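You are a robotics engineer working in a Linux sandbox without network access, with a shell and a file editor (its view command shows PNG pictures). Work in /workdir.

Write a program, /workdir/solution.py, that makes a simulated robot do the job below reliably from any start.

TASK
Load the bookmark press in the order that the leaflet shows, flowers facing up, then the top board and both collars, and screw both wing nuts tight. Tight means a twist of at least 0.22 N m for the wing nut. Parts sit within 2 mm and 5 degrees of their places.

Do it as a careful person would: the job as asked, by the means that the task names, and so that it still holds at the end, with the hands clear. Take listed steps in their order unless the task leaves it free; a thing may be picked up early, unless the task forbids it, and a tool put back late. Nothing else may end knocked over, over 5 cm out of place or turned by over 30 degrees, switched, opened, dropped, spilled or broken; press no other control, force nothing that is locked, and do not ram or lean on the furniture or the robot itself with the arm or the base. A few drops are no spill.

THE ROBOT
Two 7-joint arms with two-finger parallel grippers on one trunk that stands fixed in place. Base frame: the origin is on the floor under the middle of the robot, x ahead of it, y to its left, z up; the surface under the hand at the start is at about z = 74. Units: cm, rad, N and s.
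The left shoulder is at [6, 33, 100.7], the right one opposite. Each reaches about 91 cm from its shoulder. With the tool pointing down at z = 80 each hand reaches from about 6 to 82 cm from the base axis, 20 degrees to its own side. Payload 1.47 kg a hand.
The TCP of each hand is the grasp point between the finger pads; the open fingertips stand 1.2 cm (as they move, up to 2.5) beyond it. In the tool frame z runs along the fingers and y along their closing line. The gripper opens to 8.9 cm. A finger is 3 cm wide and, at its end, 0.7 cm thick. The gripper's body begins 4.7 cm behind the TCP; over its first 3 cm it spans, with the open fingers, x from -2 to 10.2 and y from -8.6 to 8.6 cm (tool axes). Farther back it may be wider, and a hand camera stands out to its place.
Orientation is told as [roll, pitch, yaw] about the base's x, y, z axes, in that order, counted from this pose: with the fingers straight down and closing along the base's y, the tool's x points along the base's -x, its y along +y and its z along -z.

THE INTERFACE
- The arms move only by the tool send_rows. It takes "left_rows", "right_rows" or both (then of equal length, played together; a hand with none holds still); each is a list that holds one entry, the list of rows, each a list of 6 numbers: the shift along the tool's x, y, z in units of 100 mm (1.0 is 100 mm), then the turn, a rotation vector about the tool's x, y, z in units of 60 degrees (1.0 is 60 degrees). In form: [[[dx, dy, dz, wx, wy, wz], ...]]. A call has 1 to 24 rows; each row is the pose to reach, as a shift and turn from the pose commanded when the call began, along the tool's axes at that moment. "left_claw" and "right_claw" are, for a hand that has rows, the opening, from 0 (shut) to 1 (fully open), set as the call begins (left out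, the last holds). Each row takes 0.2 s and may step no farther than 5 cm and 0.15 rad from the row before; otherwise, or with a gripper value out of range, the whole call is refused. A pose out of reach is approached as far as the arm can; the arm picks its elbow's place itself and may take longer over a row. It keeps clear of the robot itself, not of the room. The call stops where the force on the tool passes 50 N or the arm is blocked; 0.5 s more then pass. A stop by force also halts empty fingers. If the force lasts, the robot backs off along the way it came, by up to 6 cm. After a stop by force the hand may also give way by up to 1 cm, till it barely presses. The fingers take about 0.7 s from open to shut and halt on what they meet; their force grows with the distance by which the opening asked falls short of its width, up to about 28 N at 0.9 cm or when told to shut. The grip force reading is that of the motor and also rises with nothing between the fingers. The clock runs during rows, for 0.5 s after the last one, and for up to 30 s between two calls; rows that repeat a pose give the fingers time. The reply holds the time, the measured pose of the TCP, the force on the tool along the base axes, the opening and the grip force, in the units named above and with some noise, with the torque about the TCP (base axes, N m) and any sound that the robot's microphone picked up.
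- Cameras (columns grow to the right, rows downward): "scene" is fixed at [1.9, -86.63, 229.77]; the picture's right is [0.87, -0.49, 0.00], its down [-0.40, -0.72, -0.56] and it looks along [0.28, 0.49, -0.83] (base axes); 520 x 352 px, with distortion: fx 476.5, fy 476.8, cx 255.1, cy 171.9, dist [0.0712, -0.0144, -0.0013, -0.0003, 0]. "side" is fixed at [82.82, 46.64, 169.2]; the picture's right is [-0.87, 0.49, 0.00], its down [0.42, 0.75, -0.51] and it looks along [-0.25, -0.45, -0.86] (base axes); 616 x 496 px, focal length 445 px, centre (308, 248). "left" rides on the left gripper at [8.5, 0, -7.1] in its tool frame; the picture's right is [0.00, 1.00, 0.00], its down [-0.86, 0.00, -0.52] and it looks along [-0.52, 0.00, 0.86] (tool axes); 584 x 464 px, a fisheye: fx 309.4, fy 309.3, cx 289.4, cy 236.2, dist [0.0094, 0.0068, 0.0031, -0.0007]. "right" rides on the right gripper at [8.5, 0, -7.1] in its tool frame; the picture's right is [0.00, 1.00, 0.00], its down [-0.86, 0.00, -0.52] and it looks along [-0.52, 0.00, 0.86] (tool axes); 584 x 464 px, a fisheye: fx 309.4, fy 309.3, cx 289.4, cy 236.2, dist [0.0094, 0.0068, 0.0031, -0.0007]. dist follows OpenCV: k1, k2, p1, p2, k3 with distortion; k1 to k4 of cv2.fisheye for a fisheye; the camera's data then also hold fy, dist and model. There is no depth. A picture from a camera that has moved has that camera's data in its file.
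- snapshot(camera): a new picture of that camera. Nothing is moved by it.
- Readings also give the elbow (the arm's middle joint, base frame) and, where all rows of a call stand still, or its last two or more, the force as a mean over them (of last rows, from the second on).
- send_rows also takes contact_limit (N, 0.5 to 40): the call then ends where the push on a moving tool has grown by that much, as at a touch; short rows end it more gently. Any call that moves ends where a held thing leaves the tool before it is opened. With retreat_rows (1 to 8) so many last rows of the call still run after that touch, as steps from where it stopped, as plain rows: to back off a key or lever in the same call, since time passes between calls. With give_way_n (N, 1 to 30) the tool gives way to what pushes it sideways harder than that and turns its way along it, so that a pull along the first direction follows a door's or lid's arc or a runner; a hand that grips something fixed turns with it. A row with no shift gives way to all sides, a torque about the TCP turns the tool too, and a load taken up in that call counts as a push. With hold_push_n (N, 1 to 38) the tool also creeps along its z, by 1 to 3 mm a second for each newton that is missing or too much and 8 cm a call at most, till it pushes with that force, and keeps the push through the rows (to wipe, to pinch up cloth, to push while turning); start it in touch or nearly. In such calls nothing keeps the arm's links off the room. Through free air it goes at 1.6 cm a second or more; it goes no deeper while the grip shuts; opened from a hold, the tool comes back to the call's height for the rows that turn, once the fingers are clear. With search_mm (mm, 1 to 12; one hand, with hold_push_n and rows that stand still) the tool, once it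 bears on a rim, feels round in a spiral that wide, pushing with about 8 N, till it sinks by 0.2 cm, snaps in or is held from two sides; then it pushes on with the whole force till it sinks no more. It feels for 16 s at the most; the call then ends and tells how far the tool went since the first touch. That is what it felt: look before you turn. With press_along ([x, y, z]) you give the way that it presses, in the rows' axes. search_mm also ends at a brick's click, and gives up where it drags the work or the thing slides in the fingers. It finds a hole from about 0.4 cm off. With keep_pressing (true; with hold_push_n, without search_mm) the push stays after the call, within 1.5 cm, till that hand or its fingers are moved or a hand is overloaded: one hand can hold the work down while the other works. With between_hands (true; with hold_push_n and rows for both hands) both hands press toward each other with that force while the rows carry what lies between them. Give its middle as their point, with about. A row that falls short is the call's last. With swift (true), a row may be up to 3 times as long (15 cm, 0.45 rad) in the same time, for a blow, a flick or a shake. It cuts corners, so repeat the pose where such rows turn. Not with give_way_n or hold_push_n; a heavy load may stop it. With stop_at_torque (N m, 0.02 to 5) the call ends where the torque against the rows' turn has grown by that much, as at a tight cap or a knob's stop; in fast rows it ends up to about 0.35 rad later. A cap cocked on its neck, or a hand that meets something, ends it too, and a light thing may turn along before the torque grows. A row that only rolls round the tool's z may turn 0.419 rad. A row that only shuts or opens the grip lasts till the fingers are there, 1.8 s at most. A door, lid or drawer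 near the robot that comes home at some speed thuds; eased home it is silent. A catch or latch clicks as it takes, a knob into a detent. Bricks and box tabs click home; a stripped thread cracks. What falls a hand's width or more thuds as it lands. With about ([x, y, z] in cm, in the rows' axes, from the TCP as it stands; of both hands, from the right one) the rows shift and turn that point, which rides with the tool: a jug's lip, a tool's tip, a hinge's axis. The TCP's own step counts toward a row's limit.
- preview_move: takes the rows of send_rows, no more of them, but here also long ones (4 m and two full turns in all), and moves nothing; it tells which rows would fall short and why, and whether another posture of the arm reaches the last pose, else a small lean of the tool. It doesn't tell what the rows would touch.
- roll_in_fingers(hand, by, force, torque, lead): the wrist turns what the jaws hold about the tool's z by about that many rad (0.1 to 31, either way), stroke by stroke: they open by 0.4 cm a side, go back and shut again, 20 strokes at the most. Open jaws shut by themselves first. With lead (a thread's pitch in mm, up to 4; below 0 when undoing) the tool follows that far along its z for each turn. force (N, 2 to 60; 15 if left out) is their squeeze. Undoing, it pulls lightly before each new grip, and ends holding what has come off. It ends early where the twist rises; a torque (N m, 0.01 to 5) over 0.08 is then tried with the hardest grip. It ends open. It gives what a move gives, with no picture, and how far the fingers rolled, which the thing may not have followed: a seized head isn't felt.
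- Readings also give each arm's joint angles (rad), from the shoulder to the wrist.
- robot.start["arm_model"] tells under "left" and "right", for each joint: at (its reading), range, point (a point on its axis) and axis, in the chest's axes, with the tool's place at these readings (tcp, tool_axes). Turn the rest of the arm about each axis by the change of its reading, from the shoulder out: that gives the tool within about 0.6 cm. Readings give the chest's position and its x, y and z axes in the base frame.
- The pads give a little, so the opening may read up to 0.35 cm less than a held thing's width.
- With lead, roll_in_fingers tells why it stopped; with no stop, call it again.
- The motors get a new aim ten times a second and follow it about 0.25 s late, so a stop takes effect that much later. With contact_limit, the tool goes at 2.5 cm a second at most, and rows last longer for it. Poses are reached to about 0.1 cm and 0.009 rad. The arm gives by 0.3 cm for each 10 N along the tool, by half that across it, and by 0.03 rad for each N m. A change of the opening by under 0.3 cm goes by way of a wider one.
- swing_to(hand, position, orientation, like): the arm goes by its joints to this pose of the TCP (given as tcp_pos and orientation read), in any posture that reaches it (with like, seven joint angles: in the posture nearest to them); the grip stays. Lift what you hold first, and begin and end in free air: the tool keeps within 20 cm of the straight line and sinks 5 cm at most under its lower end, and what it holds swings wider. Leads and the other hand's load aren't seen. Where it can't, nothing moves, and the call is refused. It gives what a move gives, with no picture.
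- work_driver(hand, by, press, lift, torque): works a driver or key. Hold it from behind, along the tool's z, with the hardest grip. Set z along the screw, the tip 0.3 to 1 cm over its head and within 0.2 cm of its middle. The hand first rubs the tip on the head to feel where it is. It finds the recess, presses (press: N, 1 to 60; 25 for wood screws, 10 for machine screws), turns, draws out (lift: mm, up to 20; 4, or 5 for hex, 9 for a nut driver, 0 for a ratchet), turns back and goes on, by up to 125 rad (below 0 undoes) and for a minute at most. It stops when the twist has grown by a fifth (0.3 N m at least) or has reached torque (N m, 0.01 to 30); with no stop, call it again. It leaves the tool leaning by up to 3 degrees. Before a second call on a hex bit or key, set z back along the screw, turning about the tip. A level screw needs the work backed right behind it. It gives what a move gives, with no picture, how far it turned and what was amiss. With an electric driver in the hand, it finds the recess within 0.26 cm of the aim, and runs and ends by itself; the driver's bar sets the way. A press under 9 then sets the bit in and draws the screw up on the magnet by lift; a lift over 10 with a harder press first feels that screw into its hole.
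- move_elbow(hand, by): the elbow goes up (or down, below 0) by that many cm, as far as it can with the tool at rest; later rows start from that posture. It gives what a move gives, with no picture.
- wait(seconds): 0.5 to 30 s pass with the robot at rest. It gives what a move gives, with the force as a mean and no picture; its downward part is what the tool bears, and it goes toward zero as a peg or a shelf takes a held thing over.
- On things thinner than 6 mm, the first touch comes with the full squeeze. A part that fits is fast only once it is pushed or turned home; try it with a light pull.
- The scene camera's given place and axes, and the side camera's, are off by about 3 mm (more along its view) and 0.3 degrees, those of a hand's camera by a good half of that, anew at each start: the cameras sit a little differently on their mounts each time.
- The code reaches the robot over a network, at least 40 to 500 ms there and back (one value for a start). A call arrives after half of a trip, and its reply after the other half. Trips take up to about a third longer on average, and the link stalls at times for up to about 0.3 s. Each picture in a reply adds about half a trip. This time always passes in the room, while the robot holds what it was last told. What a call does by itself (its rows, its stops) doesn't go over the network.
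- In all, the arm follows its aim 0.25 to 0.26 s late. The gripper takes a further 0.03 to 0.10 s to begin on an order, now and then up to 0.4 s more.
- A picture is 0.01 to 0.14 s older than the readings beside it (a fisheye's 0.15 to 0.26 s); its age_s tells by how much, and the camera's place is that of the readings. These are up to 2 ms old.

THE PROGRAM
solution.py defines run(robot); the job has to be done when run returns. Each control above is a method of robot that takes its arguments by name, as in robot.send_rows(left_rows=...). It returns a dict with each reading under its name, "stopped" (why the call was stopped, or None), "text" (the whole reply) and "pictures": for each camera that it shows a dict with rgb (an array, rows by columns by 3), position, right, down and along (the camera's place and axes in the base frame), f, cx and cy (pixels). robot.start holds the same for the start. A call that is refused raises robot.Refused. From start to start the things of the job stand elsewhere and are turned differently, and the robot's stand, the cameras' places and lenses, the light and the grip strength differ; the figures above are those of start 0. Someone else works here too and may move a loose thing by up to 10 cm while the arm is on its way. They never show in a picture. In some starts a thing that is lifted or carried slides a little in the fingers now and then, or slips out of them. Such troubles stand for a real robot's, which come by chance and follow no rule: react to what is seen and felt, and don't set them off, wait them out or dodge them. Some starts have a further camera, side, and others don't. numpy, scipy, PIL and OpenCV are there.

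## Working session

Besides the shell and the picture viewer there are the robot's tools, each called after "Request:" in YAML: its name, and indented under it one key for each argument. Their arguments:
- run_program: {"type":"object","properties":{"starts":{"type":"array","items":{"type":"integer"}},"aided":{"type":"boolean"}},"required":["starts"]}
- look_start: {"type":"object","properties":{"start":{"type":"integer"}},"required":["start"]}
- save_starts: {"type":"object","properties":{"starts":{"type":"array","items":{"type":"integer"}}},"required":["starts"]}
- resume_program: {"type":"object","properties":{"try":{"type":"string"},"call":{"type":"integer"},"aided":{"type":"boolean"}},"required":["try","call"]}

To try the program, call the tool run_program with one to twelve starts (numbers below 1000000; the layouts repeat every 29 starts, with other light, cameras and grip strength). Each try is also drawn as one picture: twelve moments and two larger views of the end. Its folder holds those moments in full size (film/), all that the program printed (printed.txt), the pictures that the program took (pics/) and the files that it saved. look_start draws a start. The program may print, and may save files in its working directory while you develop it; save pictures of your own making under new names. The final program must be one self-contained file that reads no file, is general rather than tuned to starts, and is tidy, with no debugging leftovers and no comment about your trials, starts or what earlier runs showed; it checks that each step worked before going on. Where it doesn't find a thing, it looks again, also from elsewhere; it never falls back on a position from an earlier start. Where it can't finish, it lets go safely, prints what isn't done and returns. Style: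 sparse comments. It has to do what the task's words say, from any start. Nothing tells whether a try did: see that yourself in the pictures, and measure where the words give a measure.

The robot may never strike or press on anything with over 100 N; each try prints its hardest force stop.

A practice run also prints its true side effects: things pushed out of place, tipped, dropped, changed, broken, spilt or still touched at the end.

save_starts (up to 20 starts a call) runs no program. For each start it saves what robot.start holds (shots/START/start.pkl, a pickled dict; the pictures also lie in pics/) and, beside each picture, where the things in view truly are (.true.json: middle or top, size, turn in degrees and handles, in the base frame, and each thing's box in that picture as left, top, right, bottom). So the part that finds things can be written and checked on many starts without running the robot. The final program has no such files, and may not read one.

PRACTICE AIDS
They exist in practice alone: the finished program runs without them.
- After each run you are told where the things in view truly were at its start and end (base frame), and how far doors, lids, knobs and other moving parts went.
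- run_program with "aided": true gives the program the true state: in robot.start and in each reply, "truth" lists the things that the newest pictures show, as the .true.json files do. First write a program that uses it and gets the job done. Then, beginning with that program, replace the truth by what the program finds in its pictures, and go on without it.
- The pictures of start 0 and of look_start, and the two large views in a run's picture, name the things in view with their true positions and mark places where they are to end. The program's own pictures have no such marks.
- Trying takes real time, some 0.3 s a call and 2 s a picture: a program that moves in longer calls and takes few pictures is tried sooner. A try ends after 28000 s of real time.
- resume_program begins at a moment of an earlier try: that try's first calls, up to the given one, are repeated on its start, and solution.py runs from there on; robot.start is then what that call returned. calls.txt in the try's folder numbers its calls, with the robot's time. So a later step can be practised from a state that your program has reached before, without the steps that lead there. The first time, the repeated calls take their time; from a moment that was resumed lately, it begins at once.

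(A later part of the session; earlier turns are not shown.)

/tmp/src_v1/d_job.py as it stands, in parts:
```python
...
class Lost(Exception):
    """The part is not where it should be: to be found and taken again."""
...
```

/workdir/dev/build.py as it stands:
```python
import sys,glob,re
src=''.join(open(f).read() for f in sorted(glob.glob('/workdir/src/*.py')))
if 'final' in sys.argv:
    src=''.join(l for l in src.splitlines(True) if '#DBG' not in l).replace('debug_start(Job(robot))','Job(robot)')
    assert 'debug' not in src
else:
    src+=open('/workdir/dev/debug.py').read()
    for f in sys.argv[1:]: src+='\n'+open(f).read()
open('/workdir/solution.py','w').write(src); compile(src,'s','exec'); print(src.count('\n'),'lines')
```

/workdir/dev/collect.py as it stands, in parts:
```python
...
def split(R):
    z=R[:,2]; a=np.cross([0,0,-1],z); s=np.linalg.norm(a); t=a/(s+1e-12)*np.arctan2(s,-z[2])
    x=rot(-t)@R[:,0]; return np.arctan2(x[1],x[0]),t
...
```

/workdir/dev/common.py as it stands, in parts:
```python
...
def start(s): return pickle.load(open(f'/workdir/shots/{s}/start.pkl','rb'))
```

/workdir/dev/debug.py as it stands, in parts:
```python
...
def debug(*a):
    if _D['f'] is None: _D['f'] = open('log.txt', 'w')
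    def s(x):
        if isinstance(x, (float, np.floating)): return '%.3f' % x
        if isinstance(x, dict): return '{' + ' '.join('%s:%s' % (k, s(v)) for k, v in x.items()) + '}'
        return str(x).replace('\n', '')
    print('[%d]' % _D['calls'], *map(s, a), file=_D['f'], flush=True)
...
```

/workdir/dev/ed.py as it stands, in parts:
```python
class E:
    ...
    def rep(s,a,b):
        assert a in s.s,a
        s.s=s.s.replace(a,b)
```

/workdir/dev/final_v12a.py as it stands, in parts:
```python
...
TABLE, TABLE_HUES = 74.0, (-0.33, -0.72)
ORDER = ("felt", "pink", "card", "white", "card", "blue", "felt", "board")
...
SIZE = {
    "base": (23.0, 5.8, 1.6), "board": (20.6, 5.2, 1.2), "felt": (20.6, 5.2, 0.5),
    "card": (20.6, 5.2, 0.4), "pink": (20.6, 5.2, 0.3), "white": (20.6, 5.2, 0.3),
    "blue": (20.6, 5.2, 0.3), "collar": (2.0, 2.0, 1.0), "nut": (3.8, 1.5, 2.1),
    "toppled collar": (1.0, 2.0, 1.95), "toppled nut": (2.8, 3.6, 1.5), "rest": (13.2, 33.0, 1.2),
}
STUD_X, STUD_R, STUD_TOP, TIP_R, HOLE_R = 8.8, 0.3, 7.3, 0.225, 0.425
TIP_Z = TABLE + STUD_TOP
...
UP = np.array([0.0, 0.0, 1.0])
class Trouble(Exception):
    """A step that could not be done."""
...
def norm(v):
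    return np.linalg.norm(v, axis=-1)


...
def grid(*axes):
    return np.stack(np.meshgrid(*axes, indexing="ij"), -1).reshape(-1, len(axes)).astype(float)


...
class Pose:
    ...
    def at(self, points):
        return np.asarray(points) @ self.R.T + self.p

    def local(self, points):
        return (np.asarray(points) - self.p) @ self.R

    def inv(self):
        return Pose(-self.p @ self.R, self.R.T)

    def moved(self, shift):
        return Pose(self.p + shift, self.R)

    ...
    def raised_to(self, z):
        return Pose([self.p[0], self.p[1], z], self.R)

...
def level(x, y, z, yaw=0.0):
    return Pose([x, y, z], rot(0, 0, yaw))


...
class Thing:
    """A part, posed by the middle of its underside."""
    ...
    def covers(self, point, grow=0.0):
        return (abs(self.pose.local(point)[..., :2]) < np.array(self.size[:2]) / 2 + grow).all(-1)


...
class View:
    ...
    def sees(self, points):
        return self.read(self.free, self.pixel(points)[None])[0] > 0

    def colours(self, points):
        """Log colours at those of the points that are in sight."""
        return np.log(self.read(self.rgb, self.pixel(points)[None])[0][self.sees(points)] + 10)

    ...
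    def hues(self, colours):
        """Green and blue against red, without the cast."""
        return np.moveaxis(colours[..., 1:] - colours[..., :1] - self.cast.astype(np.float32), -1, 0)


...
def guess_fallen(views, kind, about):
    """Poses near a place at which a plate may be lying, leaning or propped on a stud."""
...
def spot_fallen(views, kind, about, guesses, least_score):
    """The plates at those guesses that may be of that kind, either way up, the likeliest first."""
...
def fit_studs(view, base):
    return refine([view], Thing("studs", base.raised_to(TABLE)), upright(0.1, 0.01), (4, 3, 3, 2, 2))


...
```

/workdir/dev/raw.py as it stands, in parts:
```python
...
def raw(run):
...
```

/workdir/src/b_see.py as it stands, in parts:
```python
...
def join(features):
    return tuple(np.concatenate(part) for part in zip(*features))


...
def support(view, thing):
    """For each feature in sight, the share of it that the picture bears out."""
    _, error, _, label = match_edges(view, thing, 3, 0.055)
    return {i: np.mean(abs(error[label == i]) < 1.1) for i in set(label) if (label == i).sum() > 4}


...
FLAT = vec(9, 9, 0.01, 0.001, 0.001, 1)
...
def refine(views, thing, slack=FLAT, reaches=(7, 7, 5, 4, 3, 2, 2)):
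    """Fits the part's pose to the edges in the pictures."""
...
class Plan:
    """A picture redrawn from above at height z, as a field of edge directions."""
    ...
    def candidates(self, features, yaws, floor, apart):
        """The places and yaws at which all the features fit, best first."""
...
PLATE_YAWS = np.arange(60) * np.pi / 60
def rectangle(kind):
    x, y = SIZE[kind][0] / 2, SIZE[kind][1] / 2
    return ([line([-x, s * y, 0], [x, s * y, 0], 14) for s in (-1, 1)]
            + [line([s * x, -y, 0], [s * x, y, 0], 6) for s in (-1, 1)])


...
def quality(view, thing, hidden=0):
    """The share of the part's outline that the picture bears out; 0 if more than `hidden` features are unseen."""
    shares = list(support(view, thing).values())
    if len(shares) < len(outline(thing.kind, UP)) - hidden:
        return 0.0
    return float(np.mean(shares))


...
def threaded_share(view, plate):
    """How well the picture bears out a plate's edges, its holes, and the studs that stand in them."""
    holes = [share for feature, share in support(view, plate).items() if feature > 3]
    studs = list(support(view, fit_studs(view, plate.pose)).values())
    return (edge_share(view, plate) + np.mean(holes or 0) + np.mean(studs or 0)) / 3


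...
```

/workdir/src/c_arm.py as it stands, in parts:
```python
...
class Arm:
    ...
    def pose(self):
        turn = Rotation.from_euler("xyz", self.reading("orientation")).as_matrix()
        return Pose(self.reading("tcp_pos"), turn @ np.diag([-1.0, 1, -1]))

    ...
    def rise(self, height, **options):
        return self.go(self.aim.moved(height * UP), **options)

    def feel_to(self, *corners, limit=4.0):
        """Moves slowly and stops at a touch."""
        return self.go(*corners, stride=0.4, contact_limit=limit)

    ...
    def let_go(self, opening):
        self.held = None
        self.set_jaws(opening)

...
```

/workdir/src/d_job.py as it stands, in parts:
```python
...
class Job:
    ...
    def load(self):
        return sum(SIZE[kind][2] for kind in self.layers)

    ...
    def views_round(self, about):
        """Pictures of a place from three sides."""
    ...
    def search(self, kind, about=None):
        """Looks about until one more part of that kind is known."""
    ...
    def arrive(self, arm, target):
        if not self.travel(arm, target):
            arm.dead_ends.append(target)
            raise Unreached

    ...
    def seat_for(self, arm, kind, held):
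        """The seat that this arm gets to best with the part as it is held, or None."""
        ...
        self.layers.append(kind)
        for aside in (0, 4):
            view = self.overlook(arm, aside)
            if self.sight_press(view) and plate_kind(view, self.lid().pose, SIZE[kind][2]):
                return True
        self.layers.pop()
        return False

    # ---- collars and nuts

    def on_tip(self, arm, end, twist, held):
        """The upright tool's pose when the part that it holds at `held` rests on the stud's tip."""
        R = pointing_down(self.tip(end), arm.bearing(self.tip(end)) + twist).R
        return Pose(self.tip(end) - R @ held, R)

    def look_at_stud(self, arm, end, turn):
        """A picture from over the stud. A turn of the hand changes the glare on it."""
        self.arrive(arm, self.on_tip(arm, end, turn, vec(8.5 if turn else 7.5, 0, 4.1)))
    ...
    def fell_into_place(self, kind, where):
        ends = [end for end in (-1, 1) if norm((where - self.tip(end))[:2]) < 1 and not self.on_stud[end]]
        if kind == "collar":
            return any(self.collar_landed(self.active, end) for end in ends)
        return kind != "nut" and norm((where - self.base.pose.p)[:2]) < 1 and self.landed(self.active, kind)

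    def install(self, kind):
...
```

View /workdir/view/c.png

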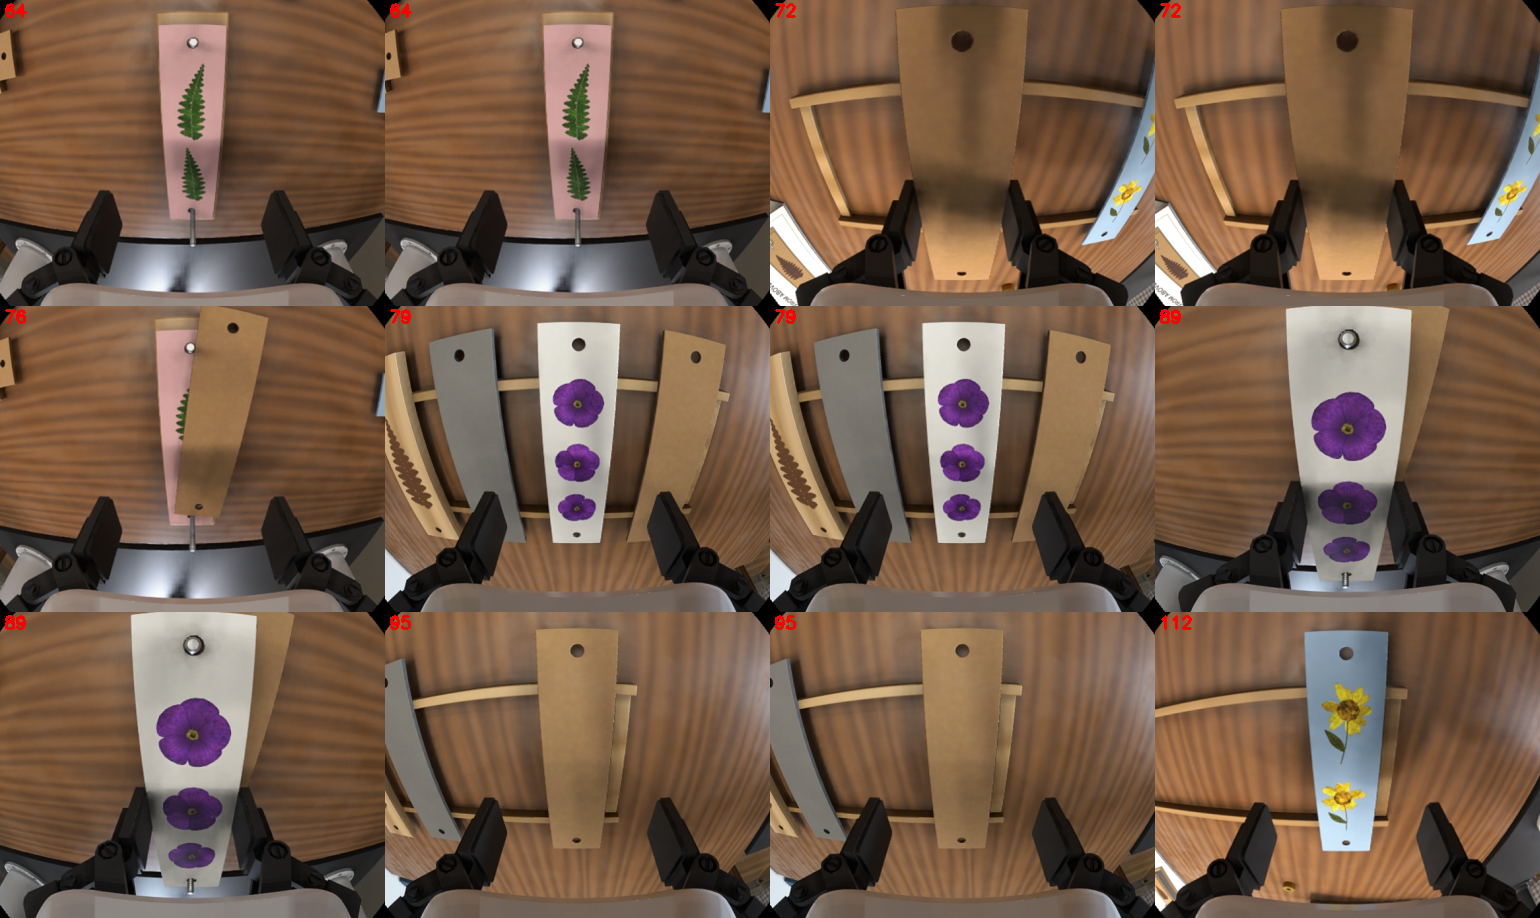

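```bash
cd /workdir && grep -n "^def plate_kind" -A34 src/b_see.py; grep -n "^def spot_plates" -A50 src/b_see.py | head -90; grep -n "^class View" -A62 src/a_head.py src/b_see.py | cut -d- -f3- | head -80; cat dev/raw.py | head -40; grep -n "def look" -A8 src/c_arm.py; cat runs/045_start617/pics/$(ls runs/045_start617/pics | grep json | sed -n 10p)
```

```text
253:def plate_kind(view, pose, height):
254-    """Tells the plates apart by their flowers and colour. None if too little of the face is in sight."""
255-    face, middle, rims = (view.colours(pose.at(grid(np.linspace(-x, x, 40), ys, [height])))
256-                          for x, ys in ((7.5, np.linspace(-2, 2, 11)), (3, [-0.5, 0, 0.5]), (3, [-2.3, 2.3])))
257-    if len(face) < 300 or min(len(middle), len(rims)) < 40:
258-        return None
259-    green, blue = view.hues(face)
260-    if np.mean((green < -0.25) & (blue > green + 0.35)) > 0.1:
261-        return "white"
262-    if np.mean((green > 0.05) & (blue < green - 0.25)) > 0.07:
263-        return "pink"
264-    if np.median(middle[:, 1]) < np.median(rims[:, 1]) - 0.35:
265-        return "board"
266-    if np.median(blue) > -0.3 and np.mean(blue < green - 0.45) > 0.03:
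267-        return "blue"
268-    if np.median(face[:, 0]) > np.log(250):
269-        return "glare"
270-    return "felt" if np.median(blue) > -0.33 else "card"
271-
272-
273-def quality(view, thing, hidden=0):
274-    """The share of the part's outline that the picture bears out; 0 if more than `hidden` features are unseen."""
275-    shares = list(support(view, thing).values())
276-    if len(shares) < len(outline(thing.kind, UP)) - hidden:
277-        return 0.0
278-    return float(np.mean(shares))
279-
280-
281-def borne_out(view, plate):
282-    return quality(view, plate, hidden=2) > 0.75 and min(support(view, plate).values()) > 0.25
283-
284-
285-def misfit(views, thing):
286-    return np.minimum(abs(np.concatenate([match_edges(view, thing, 3)[1] for view in views])), 1.5).mean()
287-
322:def spot_plates(view):
323-    plan, found = Plan(view, TABLE + 1.6, 0.3, 0.07), []
324-    for score, p, yaw in plan.candidates(rectangle("card"), PLATE_YAWS, 0.24, 2.5):
325-        shapes = [("card", 0)] + [("board", roll) for roll in either_way(0.3) if score > 0.35]
326-        fits = (fit_plate(view, Thing(kind, level(*p, yaw) * Pose([0, 0, -SIZE[kind][2]], rot(roll, 0, 0))))
327-                for kind, roll in shapes)
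328-        found += itertools.islice(filter(None, fits), 1)
329-    return distinct(found)
330-
331-
332-def guess_fallen(views, kind, about):
333-    """Poses near a place at which a plate may be lying, leaning or propped on a stud."""
334-    postures = {TABLE + 2: grid(either_way(0.55), [0], [0]), TIP_Z - 1.5: grid([0], either_way(0.35), [0])}
335-    for view, (z, tilts) in itertools.product(views, postures.items()):
336-        places = Plan(view, z, 0.3, 0.07).candidates(rectangle(kind), PLATE_YAWS, 0.12, 1.8)
337-        for (_, p, yaw), tilt in itertools.product(places, tilts):
338-            if norm((p - about)[:2]) < 16:
339-                yield level(*p, yaw) * Pose([0, 0, -0.4], rot(*tilt))
340-
341-
342-def guess_steep(wall, rise):
343-    """Poses of a plate that stands on its long edge and leans on a wall, which it touches that high up."""
344-    return [wall * Pose([x, -rise / np.tan(tilt), 0], rot(tilt, 0, 0)) * Pose([0, 2.6, 0])
345-            for x, tilt in grid(np.arange(-8, 9), [1.0, 1.3, 1.55])]
346-
347-
348-def spot_fallen(views, kind, about, guesses, least_score):
349-    """The plates at those guesses that may be of that kind, either way up, the likeliest first."""
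350-    def facing(pose):
351-        return [view for view in views if pose.local(view.camera.p)[2] > 6]
352-
353-    found, ranked = [], []
354-    for guess in (pose for pose in guesses if len(facing(pose)) > 1):
355-        plate = refine(facing(guess), Thing(kind, guess), FALLEN, (16, 14, 12, 10, 8, 6, 4, 3, 2))
356-        plate.score = np.mean([quality(view, plate, 3) for view in facing(guess)])
357-        if plate.score > least_score:
358-            found.append(plate)
359-    for plate in (lay_flat(views, plate) for plate in distinct(found, coincide)):
360-        faces = [plate_kind(view, plate.pose, plate.size[2]) for view in facing(plate.pose)]
361-        debug("fallen", plate.pose.p, plate.pose.tilt, plate.score, faces)  #DBG
362-        if kind in faces or 2 * sum(face in PLAIN for face in faces) > len(faces):
363-            plate.face_down = kind not in (*faces, *PLAIN)
364-            ranked.append((norm((plate.pose.p - about)[:2]) - 20 * faces.count(kind), plate))
365-    return [plate for _, plate in sorted(ranked, key=lambda entry: entry[0])]
366-
367-
368-def looks_like(view, plate):
369-    """False if the face is that of another kind of plate. Bare wood, card and felt may look alike."""
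370-    alike = {"base": PLAIN, "card": PLAIN, "felt": PLAIN, "board": ("card", "glare")}.get(plate.kind, ())
371-    return plate_kind(view, plate.pose, plate.size[2]) in (None, plate.kind, *alike)
372-
src/b_see.py:4:class View:
    """A hand camera's picture. Its views share the camera's mounting error `fix` and colour cast."""

    def __init__(self, picture, fix, tool, opening, cast=None):
        self.rgb, self.fix, self.tool = picture["rgb"].astype(np.float32), fix, tool
        u, _, v = np.linalg.svd(np.array([picture[k] for k in ("right", "down", "along")], float).T)
        self.given = Pose(picture["position"], u @ v)
        self.focal = vec(picture["f"], picture.get("fy", picture["f"]))
        self.centre = vec(picture["cx"], picture["cy"])
        self.lens = np.r_[np.array(picture["dist"])[3::-1], 1]
        rows, cols = np.indices(self.rgb.shape[:2])
        self.free = (np.hypot(cols - self.centre[0], rows - self.centre[1]) < 325).astype(np.uint8)
        self.free = cv2.copyMakeBorder(self.free[3:-3, 3:-3], 3, 3, 3, 3, cv2.BORDER_CONSTANT, value=0)
        inner, tip = opening / 2, fingertip(opening)
        self.hide(tool.at(grid([-2, 2], [-4, 0, 4], [-4.4, -6])))
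        for side in (-1, 1):
            self.hide(tool.at(grid([-1.65, 1.65], [side * (inner - 0.1), side * (inner + 1.1)], [tip, tip - 4.5])))
            knuckle = grid([-1.7, 1.7], [side * inner, side * (inner + 2.0)], [tip - 3.9])
            self.hide(tool.at(np.r_[knuckle, grid([-1.7, 1.7], [side * 2.5, side * 7.5], [-5.0, -6.0])]))
        self.cast = self.table_cast() if cast is None else cast

    @property
    def camera(self):
        return self.given * Pose(self.fix[:3], rot(*self.fix[3:]))

    def pixel(self, points):
        q = self.camera.local(points)
        r = np.hypot(q[..., 0], q[..., 1]) + 1e-9
        angle = np.minimum(np.arctan2(r, q[..., 2]), 1.5)
        return q[..., :2] * (angle * np.polyval(self.lens, angle ** 2) / r)[..., None] * self.focal + self.centre

    def hide(self, points):
        cv2.fillConvexPoly(self.free, cv2.convexHull(self.pixel(points).round().astype(np.int32)), 0)

    def read(self, image, pixels):
        pixels = pixels.astype(np.float32)
        return cv2.remap(image, pixels[..., 0], pixels[..., 1], cv2.INTER_LINEAR)

    def sees(self, points):
        return self.read(self.free, self.pixel(points)[None])[0] > 0

    def colours(self, points):
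        """Log colours at those of the points that are in sight."""
        return np.log(self.read(self.rgb, self.pixel(points)[None])[0][self.sees(points)] + 10)

    def table_cast(self):
        wood = self.colours(grid(np.arange(33, 78, 1.5), np.arange(-54, 55, 1.5), [TABLE]))
        return np.percentile(wood[:, 1:] - wood[:, :1], 25, axis=0) - TABLE_HUES

    def hues(self, colours):
        """Green and blue against red, without the cast."""
        return np.moveaxis(colours[..., 1:] - colours[..., :1] - self.cast.astype(np.float32), -1, 0)


def line(a, b, count):
    a, b = np.array(a, float), np.array(b, float)
    return a + (b - a) * ((np.arange(count) + 0.5) / count)[:, None], np.tile((b - a) / norm(b - a), (count, 1))


def arc(x, z, radius, count, middle=0.0, span=2 * np.pi):
    a = middle + span * ((np.arange(count) + 0.5) / count - 0.5)
    return np.c_[x + radius * np.cos(a), radius * np.sin(a), 0 * a + z], np.c_[-np.sin(a), np.cos(a), 0 * a]

import sys; sys.path.insert(0,'/workdir/dev')
from looks import *
CAM=Pose([8.5,0,-7.1],np.array([[0,1,0],[-0.857,0,-0.515],[-0.515,0,0.857]]).T)
def raw(run):
    d=glob.glob(f'/workdir/runs/{run}*')[0]
    calls=[l.split() for l in open(d+'/calls.txt') if l[0].isdigit()]
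    snaps=[int(c[0]) for c in calls if c[3]=='snapshot']; P=sorted(glob.glob(d+'/pics/*.png'))[-len(snaps):]
    fix={'left':np.zeros(6),'right':np.zeros(6)}
    def get(i,opening=8.86):
        j=json.load(open(P[i][:-4]+'.json')); j['rgb']=cv2.imread(P[i])[...,::-1]
        u,_,w=np.linalg.svd(np.array([j[k] for k in('right','down','along')],float).T)
        v=View(j,fix['left' if 'left' in P[i] else 'right'],Pose(j['position'],u@w)*CAM.inv(),opening); v.call=snaps[i]; v.path=P[i]; return v
    get.n=len(P); get.calls=snaps
    return get
197:    def look(self):
198-        picture = self.robot.snapshot(camera=self.side)["pictures"][self.side]
199-        debug_look(self)  #DBG
200-        view = View(picture, self.fix, self.pose, self.opening, self.cast)
201-        self.cast = view.cast
202-        return view
203-
204-
205-def hand_boxes(opening, held=None):
{"position": [55.99, 21.18, 95.03], "right": [-0.2339, -0.9723, 0.0009], "down": [-0.8303, 0.2001, 0.5202], "along": [-0.506, 0.1209, -0.8541], "f": 309.4, "cx": 289.4, "cy": 236.2, "fy": 309.3, "dist": [0.0094, 0.0068, 0.0031, -0.0007], "model": "fisheye", "age_s": 0.201}
```

```bash
cd /workdir && cat > dev/askew.py <<'E'
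import sys; sys.path.insert(0,'/workdir/dev')
from raw import *
import time
from multiprocessing import Pool
B={600:(55.1,-4.6,-91),601:(52.5,10.2,-4),603:(46.1,.5,-173),604:(51,2.6,180),605:(58.6,-1.6,-95),606:(54.4,18.6,179),607:(60.5,1.3,83),608:(61.3,3.3,-71),609:(45.9,.6,-161),610:(62.5,11.7,9),611:(64.1,-2.7,-107),612:(37.5,16.4,162),613:(45.7,11.3,179),614:(45.4,-8.1,-67),615:(37.9,9,33),616:(57.7,8.8,155),617:(35.6,-5.5,178),618:(62.6,9,116),619:(55.2,10.4,-173),621:(53.4,-1.4,96),622:(59.6,-2.4,25),623:(46.8,-13.2,9)}
def one(n):
    cv2.setNumThreads(1)
    g=raw(f'04[45]_start{n}'); x,y,a=B[n]; out=[]; k=0; z=TABLE+1.6
    P=sorted(glob.glob(glob.glob(f'/workdir/runs/04[45]_start{n}')[0]+'/pics/*.json'))[-g.n:]
    for i in range(14,g.n):
        j=json.load(open(P[i]))
        if k>7: break
        if abs(j['position'][2]-92.9)>.3 or abs(j['along'][2]+.855)>.02 or np.hypot(j['position'][0]-x,j['position'][1]-y)>12: continue
        v=g(i); kind=ORDER[k]
        lid=refine([v],Thing(kind,level(x,y,z,np.radians(a))),FLAT,(9,7,5,4,3,2,2))
        t=time.process_time(); al=[]
        for sc,p,yaw in Plan(v,z+SIZE[kind][2],.3,.07).candidates(rectangle(kind),PLATE_YAWS,.12,1.8):
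            if lid.covers(p,2):
                f=refine([v],Thing(kind,level(*p[:2],z,yaw)),FLAT,(5,4,3,3,2,2))
                e=f.pose.at([[-8.8,0,0],[8.8,0,0]]); e0=lid.pose.at([[-8.8,0,0],[8.8,0,0]]); off=min(norm(e-e0).max(),norm(e-e0[::-1]).max())
                al.append((round(float(off),1),round(quality(v,f,2),2)))
        s=support(v,lid)
        out.append(f"{n} c{v.call} {kind} share {threaded_share(v,lid):.2f} q {quality(v,lid,2):.2f} sup {[round(float(x),1) for x in s.values()]} alt {al} t {time.process_time()-t:.1f}")
        k+=1; z+=SIZE[kind][2]
    return out
with Pool(2) as p:
    L=sum(p.map(one,B),[])
open('/workdir/view/askew.txt','w').write('\n'.join(L))
print(len(L)); print('\n'.join(sorted(L,key=lambda l:float(l.split()[4]))[:25])); print(); print('\n'.join(l for l in L if l.startswith('617')))
import re
alts=sorted(((q,o,l) for l in L for o,q in eval(l.split('alt ')[1].split(' t ')[0]) if o>0.8),reverse=True)
print(); print('\n'.join(l for q,o,l in alts[:12]))
E
time OMP_NUM_THREADS=1 OPENBLAS_NUM_THREADS=1 timeout 200 python dev/askew.py; grep -n "def candidates" -A26 src/b_see.py; grep -n "def coincide" -A5 src/*.py
```

```text
176
610 c178 board share 0.29 q 0.25 sup [0.9, 0.0, 0.0, 0.0, 0.4, 0.2] alt [(1.0, 0.36), (7.5, 0.16), (7.8, 0.04), (8.7, 0.08), (8.2, 0.21)] t 0.1
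609 c199 board share 0.43 q 0.34 sup [0.3, 1.0, 0.0, 0.1, 0.4, 0.2] alt [(0.2, 0.4), (1.9, 0.45), (4.1, 0.12), (8.2, 0.13), (7.5, 0.15), (10.6, 0.04)] t 0.1
609 c101 white share 0.46 q 0.54 sup [1.0, 0.9, 0.0, 0.2] alt [] t 0.1
613 c112 card share 0.51 q 0.46 sup [0.1, 1.0, 0.9, 0.0, 0.5, 0.3] alt [(9.9, 0.22), (0.8, 0.48), (11.6, 0.22), (10.3, 0.23)] t 0.1
613 c146 felt share 0.55 q 0.38 sup [0.2, 0.2, 0.8, 0.0, 0.8, 0.2] alt [(8.6, 0.32), (0.6, 0.67), (10.6, 0.09), (11.5, 0.18), (7.6, 0.22), (2.1, 0.23)] t 0.1
612 c105 white share 0.57 q 0.61 sup [0.6, 1.0, 1.0, 0.0, 0.9, 0.2] alt [(0.3, 0.62), (6.8, 0.32), (3.8, 0.29), (3.6, 0.58), (10.3, 0.26), (7.0, 0.45)] t 0.1
612 c173 board share 0.57 q 0.51 sup [0.0, 1.0, 1.0, 0.0, 0.8, 0.2] alt [(0.3, 0.36), (2.9, 0.25), (4.0, 0.19), (6.8, 0.16), (5.9, 0.15), (7.6, 0.13)] t 0.1
604 c113 card share 0.59 q 0.54 sup [0.6, 0.9, 0.8, 0.0, 0.8, 0.2] alt [(0.4, 0.45), (10.6, 0.3), (13.7, 0.09), (11.5, 0.31), (17.4, 0.24), (14.3, 0.05), (6.7, 0.29), (14.8, 0.09), (15.9, 0.11)] t 0.1
610 c80 card share 0.59 q 0.43 sup [1.0, 0.0, 0.0, 1.0, 0.2, 0.4] alt [(8.1, 0.18), (0.1, 0.37), (9.7, 0.17)] t 0.1
615 c124 card share 0.59 q 0.61 sup [0.6, 0.0, 1.0, 1.0, 0.3, 0.8] alt [(0.0, 0.61), (8.8, 0.22), (12.0, 0.16), (5.0, 0.28), (6.5, 0.23)] t 0.1
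617 c76 card share 0.59 q 0.42 sup [1.0, 0.6, 0.0, 0.0, 0.6, 0.2] alt [(3.6, 0.61), (4.2, 0.34), (5.5, 0.39), (2.9, 0.45), (0.6, 0.26), (11.0, 0.47)] t 0.1
606 c79 card share 0.60 q 0.56 sup [1.0, 1.0, 0.7, 0.0, 0.4, 0.2] alt [(0.7, 0.5), (9.2, 0.15)] t 0.1
609 c133 card share 0.60 q 0.51 sup [0.0, 1.0, 1.0, 0.1, 0.8, 0.2] alt [(0.7, 0.62), (8.3, 0.2), (3.9, 0.3), (7.5, 0.19), (10.7, 0.18), (4.8, 0.38)] t 0.1
610 c96 white share 0.60 q 0.47 sup [1.0, 0.0, 0.0, 1.0, 0.1, 0.8] alt [(0.7, 0.43), (9.1, 0.27), (7.5, 0.26), (9.2, 0.23), (7.8, 0.16), (4.8, 0.11), (7.6, 0.27)] t 0.1
614 c86 card share 0.60 q 0.57 sup [1.0, 0.9, 1.0, 0.0, 0.4, 0.2] alt [(0.7, 0.52), (6.4, 0.26), (11.2, 0.21), (12.4, 0.23), (8.7, 0.12), (6.1, 0.1), (5.3, 0.07)] t 0.1
614 c122 card share 0.60 q 0.59 sup [0.9, 1.0, 0.7, 0.0, 0.9, 0.1] alt [(0.4, 0.6), (4.3, 0.31), (5.3, 0.07), (9.5, 0.16), (8.8, 0.12), (11.0, 0.19), (13.2, 0.18), (11.0, 0.18), (9.9, 0.12)] t 0.1
609 c149 blue share 0.61 q 0.50 sup [0.3, 0.9, 0.8, 0.0, 0.4, 0.5] alt [(0.6, 0.52), (7.3, 0.21), (10.8, 0.06), (9.9, 0.22)] t 0.1
601 c47 felt share 0.62 q 0.55 sup [0.9, 0.0, 1.0, 1.0, 0.2, 0.2] alt [(0.3, 0.44), (8.8, 0.28), (11.7, 0.4)] t 0.1
609 c182 felt share 0.62 q 0.52 sup [0.0, 1.0, 0.7, 0.1, 0.9, 0.3] alt [(0.7, 0.63), (6.6, 0.25), (3.4, 0.12), (9.8, 0.2), (9.4, 0.25)] t 0.1
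610 c154 felt share 0.62 q 0.46 sup [1.0, 0.0, 0.0, 1.0, 0.2, 0.6] alt [(0.7, 0.45), (7.1, 0.21), (9.9, 0.14), (7.3, 0.25), (2.2, 0.19), (5.5, 0.3), (9.1, 0.03), (16.3, 0.19)] t 0.1
612 c137 blue share 0.62 q 0.66 sup [1.0, 0.7, 1.0, 0.0, 0.9, 0.3] alt [(0.0, 0.66), (5.4, 0.51), (5.0, 0.31), (7.0, 0.36), (6.3, 0.69)] t 0.1
616 c220 board share 0.62 q 0.66 sup [0.4, 0.9, 1.0, 0.0, 0.8, 0.9] alt [(0.0, 0.66), (1.9, 0.26), (7.6, 0.05), (18.3, 0.01), (5.5, 0.19), (5.4, 0.08), (5.7, 0.09)] t 0.1
617 c144 felt share 0.62 q 0.62 sup [0.6, 1.0, 0.8, 0.0, 0.8, 0.6] alt [(0.3, 0.57), (2.6, 0.43), (10.9, 0.31), (6.9, 0.28), (9.8, 0.04)] t 0.1
622 c48 felt share 0.62 q 0.54 sup [1.0, 0.0, 0.5, 1.0, 0.5, 0.2] alt [(0.0, 0.56), (10.9, 0.2), (10.8, 0.08), (6.5, 0.25)] t 0.1
604 c148 felt share 0.63 q 0.51 sup [0.1, 1.0, 0.9, 0.0, 0.7, 0.3] alt [(0.5, 0.48), (9.0, 0.26), (10.2, 0.03), (7.6, 0.21), (11.8, 0.19), (15.1, 0.08), (2.3, 0.12), (13.6, 0.17)] t 0.1

617 c48 felt share 0.85 q 0.87 sup [1.0, 1.0, 1.0, 0.9, 0.6, 0.8] alt [(0.0, 0.88), (4.3, 0.48), (5.9, 0.48), (10.3, 0.23)] t 0.1
617 c64 pink share 0.81 q 0.92 sup [1.0, 1.0, 1.0, 0.9, 0.7, 0.9] alt [(0.0, 0.92), (3.9, 0.56), (5.5, 0.55), (10.3, 0.57), (9.2, 0.15)] t 0.1
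617 c76 card share 0.59 q 0.42 sup [1.0, 0.6, 0.0, 0.0, 0.6, 0.2] alt [(3.6, 0.61), (4.2, 0.34), (5.5, 0.39), (2.9, 0.45), (0.6, 0.26), (11.0, 0.47)] t 0.1
617 c93 white share 0.80 q 0.75 sup [1.0, 1.0, 1.0, 0.0, 0.9, 0.6] alt [(0.0, 0.76), (4.0, 0.22), (3.9, 0.64), (7.5, 0.18), (8.5, 0.57), (7.2, 0.31)] t 0.1
617 c109 card share 0.76 q 0.70 sup [1.0, 1.0, 1.0, 0.0, 0.6, 0.7] alt [(0.0, 0.7), (2.4, 0.46), (3.9, 0.49), (10.7, 0.44)] t 0.1
617 c126 blue share 0.91 q 0.91 sup [1.0, 1.0, 1.0, 0.7, 1.0, 0.8] alt [(0.0, 0.92), (3.5, 0.71), (2.0, 0.48), (6.2, 0.66), (10.0, 0.3), (10.4, 0.51), (6.6, 0.23), (5.6, 0.05), (9.2, 0.5)] t 0.1
617 c144 felt share 0.62 q 0.62 sup [0.6, 1.0, 0.8, 0.0, 0.8, 0.6] alt [(0.3, 0.57), (2.6, 0.43), (10.9, 0.31), (6.9, 0.28), (9.8, 0.04)] t 0.1
617 c165 board share 0.78 q 0.74 sup [1.0, 1.0, 1.0, 0.2, 0.9, 0.3] alt [(0.2, 0.68), (6.1, 0.15), (4.4, 0.11)] t 0.1

617 c126 blue share 0.91 q 0.91 sup [1.0, 1.0, 1.0, 0.7, 1.0, 0.8] alt [(0.0, 0.92), (3.5, 0.71), (2.0, 0.48), (6.2, 0.66), (10.0, 0.3), (10.4, 0.51), (6.6, 0.23), (5.6, 0.05), (9.2, 0.5)] t 0.1
615 c142 blue share 0.85 q 0.92 sup [1.0, 0.9, 1.0, 0.9, 0.7, 1.0] alt [(0.0, 0.91), (7.8, 0.39), (4.6, 0.08), (5.0, 0.22), (6.4, 0.69), (9.2, 0.5), (7.2, 0.24), (11.0, 0.18), (11.6, 0.25)] t 0.1
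612 c137 blue share 0.62 q 0.66 sup [1.0, 0.7, 1.0, 0.0, 0.9, 0.3] alt [(0.0, 0.66), (5.4, 0.51), (5.0, 0.31), (7.0, 0.36), (6.3, 0.69)] t 0.1
616 c130 blue share 0.91 q 0.95 sup [1.0, 1.0, 1.0, 0.9, 0.9, 0.8] alt [(0.0, 0.96), (4.7, 0.54), (9.3, 0.51), (6.3, 0.67), (11.7, 0.23)] t 0.1
608 c131 blue share 0.77 q 0.74 sup [1.0, 1.0, 1.0, 0.0, 1.0, 0.4] alt [(0.0, 0.74), (8.9, 0.12), (11.3, 0.24), (6.4, 0.2), (11.7, 0.62), (3.7, 0.67), (7.0, 0.03)] t 0.1
618 c141 blue share 0.88 q 0.96 sup [1.0, 0.9, 1.0, 1.0, 0.8, 1.0] alt [(0.0, 0.96), (11.7, 0.19), (9.6, 0.1), (6.5, 0.66), (9.0, 0.48), (5.8, 0.13), (5.0, 0.06), (5.6, 0.11)] t 0.1
617 c126 blue share 0.91 q 0.91 sup [1.0, 1.0, 1.0, 0.7, 1.0, 0.8] alt [(0.0, 0.92), (3.5, 0.71), (2.0, 0.48), (6.2, 0.66), (10.0, 0.3), (10.4, 0.51), (6.6, 0.23), (5.6, 0.05), (9.2, 0.5)] t 0.1
600 c98 white share 0.77 q 0.72 sup [1.0, 0.0, 1.0, 1.0, 0.5, 0.8] alt [(0.0, 0.72), (7.1, 0.29), (8.6, 0.39), (9.2, 0.34), (3.9, 0.66), (3.8, 0.46), (10.0, 0.22), (10.2, 0.25), (9.4, 0.2), (8.7, 0.63), (5.4, 0.13)] t 0.2
603 c130 blue share 0.95 q 0.95 sup [1.0, 1.0, 1.0, 0.9, 1.0, 0.8] alt [(0.0, 0.95), (10.5, 0.4), (5.0, 0.21), (11.0, 0.57), (6.2, 0.65)] t 0.1
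604 c130 blue share 0.90 q 0.95 sup [1.0, 1.0, 1.0, 0.9, 0.9, 0.8] alt [(0.0, 0.95), (10.6, 0.46), (6.0, 0.65), (11.2, 0.52), (1.9, 0.41), (3.6, 0.51), (9.0, 0.47)] t 0.1
605 c97 white share 0.87 q 0.96 sup [1.0, 0.9, 1.0, 1.0, 0.9, 0.9] alt [(0.0, 0.96), (5.3, 0.14), (6.0, 0.16), (4.1, 0.16), (1.9, 0.38), (3.7, 0.65), (8.7, 0.19)] t 0.1
617 c93 white share 0.80 q 0.75 sup [1.0, 1.0, 1.0, 0.0, 0.9, 0.6] alt [(0.0, 0.76), (4.0, 0.22), (3.9, 0.64), (7.5, 0.18), (8.5, 0.57), (7.2, 0.31)] t 0.1
234:    def candidates(self, features, yaws, floor, apart):
235-        """The places and yaws at which all the features fit, best first."""
236-        maps = np.array([np.prod([self.response(p @ rot(0, 0, yaw).T, t @ rot(0, 0, yaw).T) for p, t in features], 0)
237-                         for yaw in yaws])
238-        best = maps.max(0) ** (1 / len(features))
239-        peaks = (best > floor) & (best == cv2.dilate(best, np.ones((int(apart / self.cell) | 1,) * 2)))
240-        found = [(best[i, j], self.points[i, j], yaws[maps[:, i, j].argmax()]) for i, j in np.argwhere(peaks)]
241-        return sorted(found, key=lambda f: -f[0])[:16]
242-
243-
244-PLATE_YAWS = np.arange(60) * np.pi / 60
245-
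246-
247-def rectangle(kind):
248-    x, y = SIZE[kind][0] / 2, SIZE[kind][1] / 2
249-    return ([line([-x, s * y, 0], [x, s * y, 0], 14) for s in (-1, 1)]
250-            + [line([s * x, -y, 0], [s * x, y, 0], 6) for s in (-1, 1)])
251-
252-
253-def plate_kind(view, pose, height):
254-    """Tells the plates apart by their flowers and colour. None if too little of the face is in sight."""
255-    face, middle, rims = (view.colours(pose.at(grid(np.linspace(-x, x, 40), ys, [height])))
256-                          for x, ys in ((7.5, np.linspace(-2, 2, 11)), (3, [-0.5, 0, 0.5]), (3, [-2.3, 2.3])))
257-    if len(face) < 300 or min(len(middle), len(rims)) < 40:
258-        return None
259-    green, blue = view.hues(face)
260-    if np.mean((green < -0.25) & (blue > green + 0.35)) > 0.1:
src/b_see.py:536:def coincide(a, b):
src/b_see.py-537-    return norm(a.pose.p - b.pose.p) < 0.8 and abs(wrap(a.pose.yaw - b.pose.yaw, np.pi)) < 0.06
src/b_see.py-538-
src/b_see.py-539-
src/b_see.py-540-def distinct(things, same=same_place):
src/b_see.py-541-    """Keeps the best of those that claim the same place."""
real	0m15.284s
user	0m25.279s
sys	0m0.431s
```

```bash
cd /workdir && cat > dev/askew2.py <<'E'
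import sys; sys.path.insert(0,'/workdir/dev')
from raw import *
from multiprocessing import Pool
exec([l for l in open('/workdir/dev/askew.py') if l.startswith('B=')][0])
def one(n):
    cv2.setNumThreads(1); rng=np.random.default_rng(n)
    g=raw(f'04[45]_start{n}'); x,y,a=B[n]; out=[]; k=0; z=TABLE+1.6
    P=sorted(glob.glob(glob.glob(f'/workdir/runs/04[45]_start{n}')[0]+'/pics/*.json'))[-g.n:]
    for i in range(14,g.n):
        j=json.load(open(P[i]))
        if k>7: break
        if abs(j['position'][2]-92.9)>.3 or abs(j['along'][2]+.855)>.02 or np.hypot(j['position'][0]-x,j['position'][1]-y)>12 or (n,g.calls[i])==(609,101): continue
        v=g(i); kind=ORDER[k]
        st=fit_studs(v,level(x,y,z,np.radians(a))).pose.raised_to(z)
        r=[]
        for dy in (0,-.25,.25):
            L,R=(st.at(grid(np.linspace(-9.6,9.6,40),[s*2+dy],[SIZE[kind][2]])) for s in (-1,1))
            ok=v.sees(L)&v.sees(R)
            d=norm((v.hues(v.colours(L[ok]))-v.hues(v.colours(R[ok]))).T)
            r.append(round(float(np.percentile(d,70)),3))
        out.append((max(r),r,n,v.call,kind,int(ok.sum())))
        k+=1; z+=SIZE[kind][2]
        out[-1]+=(np.median(v.hues(v.colours(L)),axis=1).round(2).tolist(),)
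    return out
with Pool(2) as p: A=p.map(one,B)
L=sum(A,[])
for l in sorted(L,reverse=True)[:14]: print(l[:6])
D=np.array([[norm(np.subtract(a[i][6],a[i+1][6])) for i in range(6)] for a in A]); print(D.min(0).round(2),np.median(D,0).round(2))
E
OMP_NUM_THREADS=1 OPENBLAS_NUM_THREADS=1 timeout 100 python dev/askew2.py
```

```text
(0.383, [0.374, 0.383, 0.371], 617, 76, 'card', 40)
(0.281, [0.279, 0.281, 0.272], 621, 63, 'pink', 40)
(0.244, [0.212, 0.176, 0.244], 600, 65, 'pink', 40)
(0.22, [0.203, 0.22, 0.183], 621, 79, 'card', 40)
(0.215, [0.19, 0.215, 0.176], 607, 191, 'board', 40)
(0.201, [0.013, 0.017, 0.201], 603, 48, 'felt', 40)
(0.189, [0.17, 0.189, 0.166], 621, 132, 'blue', 40)
(0.18, [0.168, 0.18, 0.157], 618, 67, 'pink', 40)
(0.171, [0.157, 0.169, 0.171], 621, 187, 'board', 40)
(0.161, [0.149, 0.129, 0.161], 610, 63, 'pink', 37)
(0.148, [0.031, 0.033, 0.148], 615, 142, 'blue', 40)
(0.142, [0.123, 0.116, 0.142], 614, 140, 'blue', 40)
(0.133, [0.104, 0.083, 0.133], 617, 165, 'board', 40)
(0.132, [0.023, 0.132, 0.031], 608, 114, 'card', 40)
[0.05 0.02 0.26 0.55 0.82 0.31] [0.14 0.42 0.61 0.6  0.93 0.4 ]
```

```bash
cd /workdir && python - <<'E'
import sys; sys.path.insert(0,'/workdir/dev')
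from ed import E
with E('src/d_job.py') as e:
    e.rep('''    # ---- collars and nuts
''','''    def lies_askew(self, kind):
        """Whether such a plate is seen on the press with a hole well off its place."""
        base, views = self.base.pose, list(self.views_round(self.base.pose.p))
        for plate in spot_fallen(views, kind, base.p, guess_fallen(views, kind, base.p), 0.6):
            holes = base.raised_to(self.top).local(plate.pose.at([[-STUD_X, 0, 0], [STUD_X, 0, 0]]))
            debug("ASKEW", kind, plate.score, holes[0], holes[1])  #DBG
            if self.base.covers(plate.pose.p, 1.0) and norm(holes[:, 1:]).max() > 2:
                return True
        return False

    # ---- collars and nuts
''')
    e.rep('''        return kind != "nut" and norm((where - self.base.pose.p)[:2]) < 1 and self.landed(self.active, kind)
''','''        over_press = kind != "nut" and norm((where - self.base.pose.p)[:2]) < 1
        return over_press and not self.lies_askew(kind) and self.landed(self.active, kind)
''')
E
cat > dev/x_askew.py <<'E'
_DONE = set()
def _start_no():
    import re
    m = re.search(r'start(\d+)', os.getcwd())
    return int(m.group(1)) if m else 1
_fetch, _landed = Job.fetch, Job.landed
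def fetch(self, kind):
    key = len(self.layers); n = _start_no()
    if key > 2: raise Trouble('test ends')
    arm = _fetch(self, kind)
    if key in _DONE or key not in (n % 2, 2): return arm
    _DONE.add(key); rng = np.random.default_rng(n + key)
    s, t = rng.choice([-1, 1], 2)
    where = self.seat_for(arm, kind, arm.held.pose).raised_to(TIP_Z + 0.5) * level(2.3 * s, 1.9 * t, 0, 0.2 * s * t)
    self.arrive(arm, where * arm.held.pose.inv())
    arm.feel_to(arm.aim.moved(-3 * UP), limit=2.5)
    debug('INJECT askew', kind)
    arm.let_go(8.8); arm.rise(5)
    raise Lost(self.base.pose.p)
def landed(self, arm, kind):
    key = 10 + len(self.layers)
    if key not in _DONE:
        _DONE.add(key); debug('INJECT inplace', kind); return False
    ok = _landed(self, arm, kind); debug('LANDED', kind, ok); return ok
Job.fetch, Job.landed = fetch, landed
E
python dev/build.py dev/x_askew.py
```

```text
2104 lines
```

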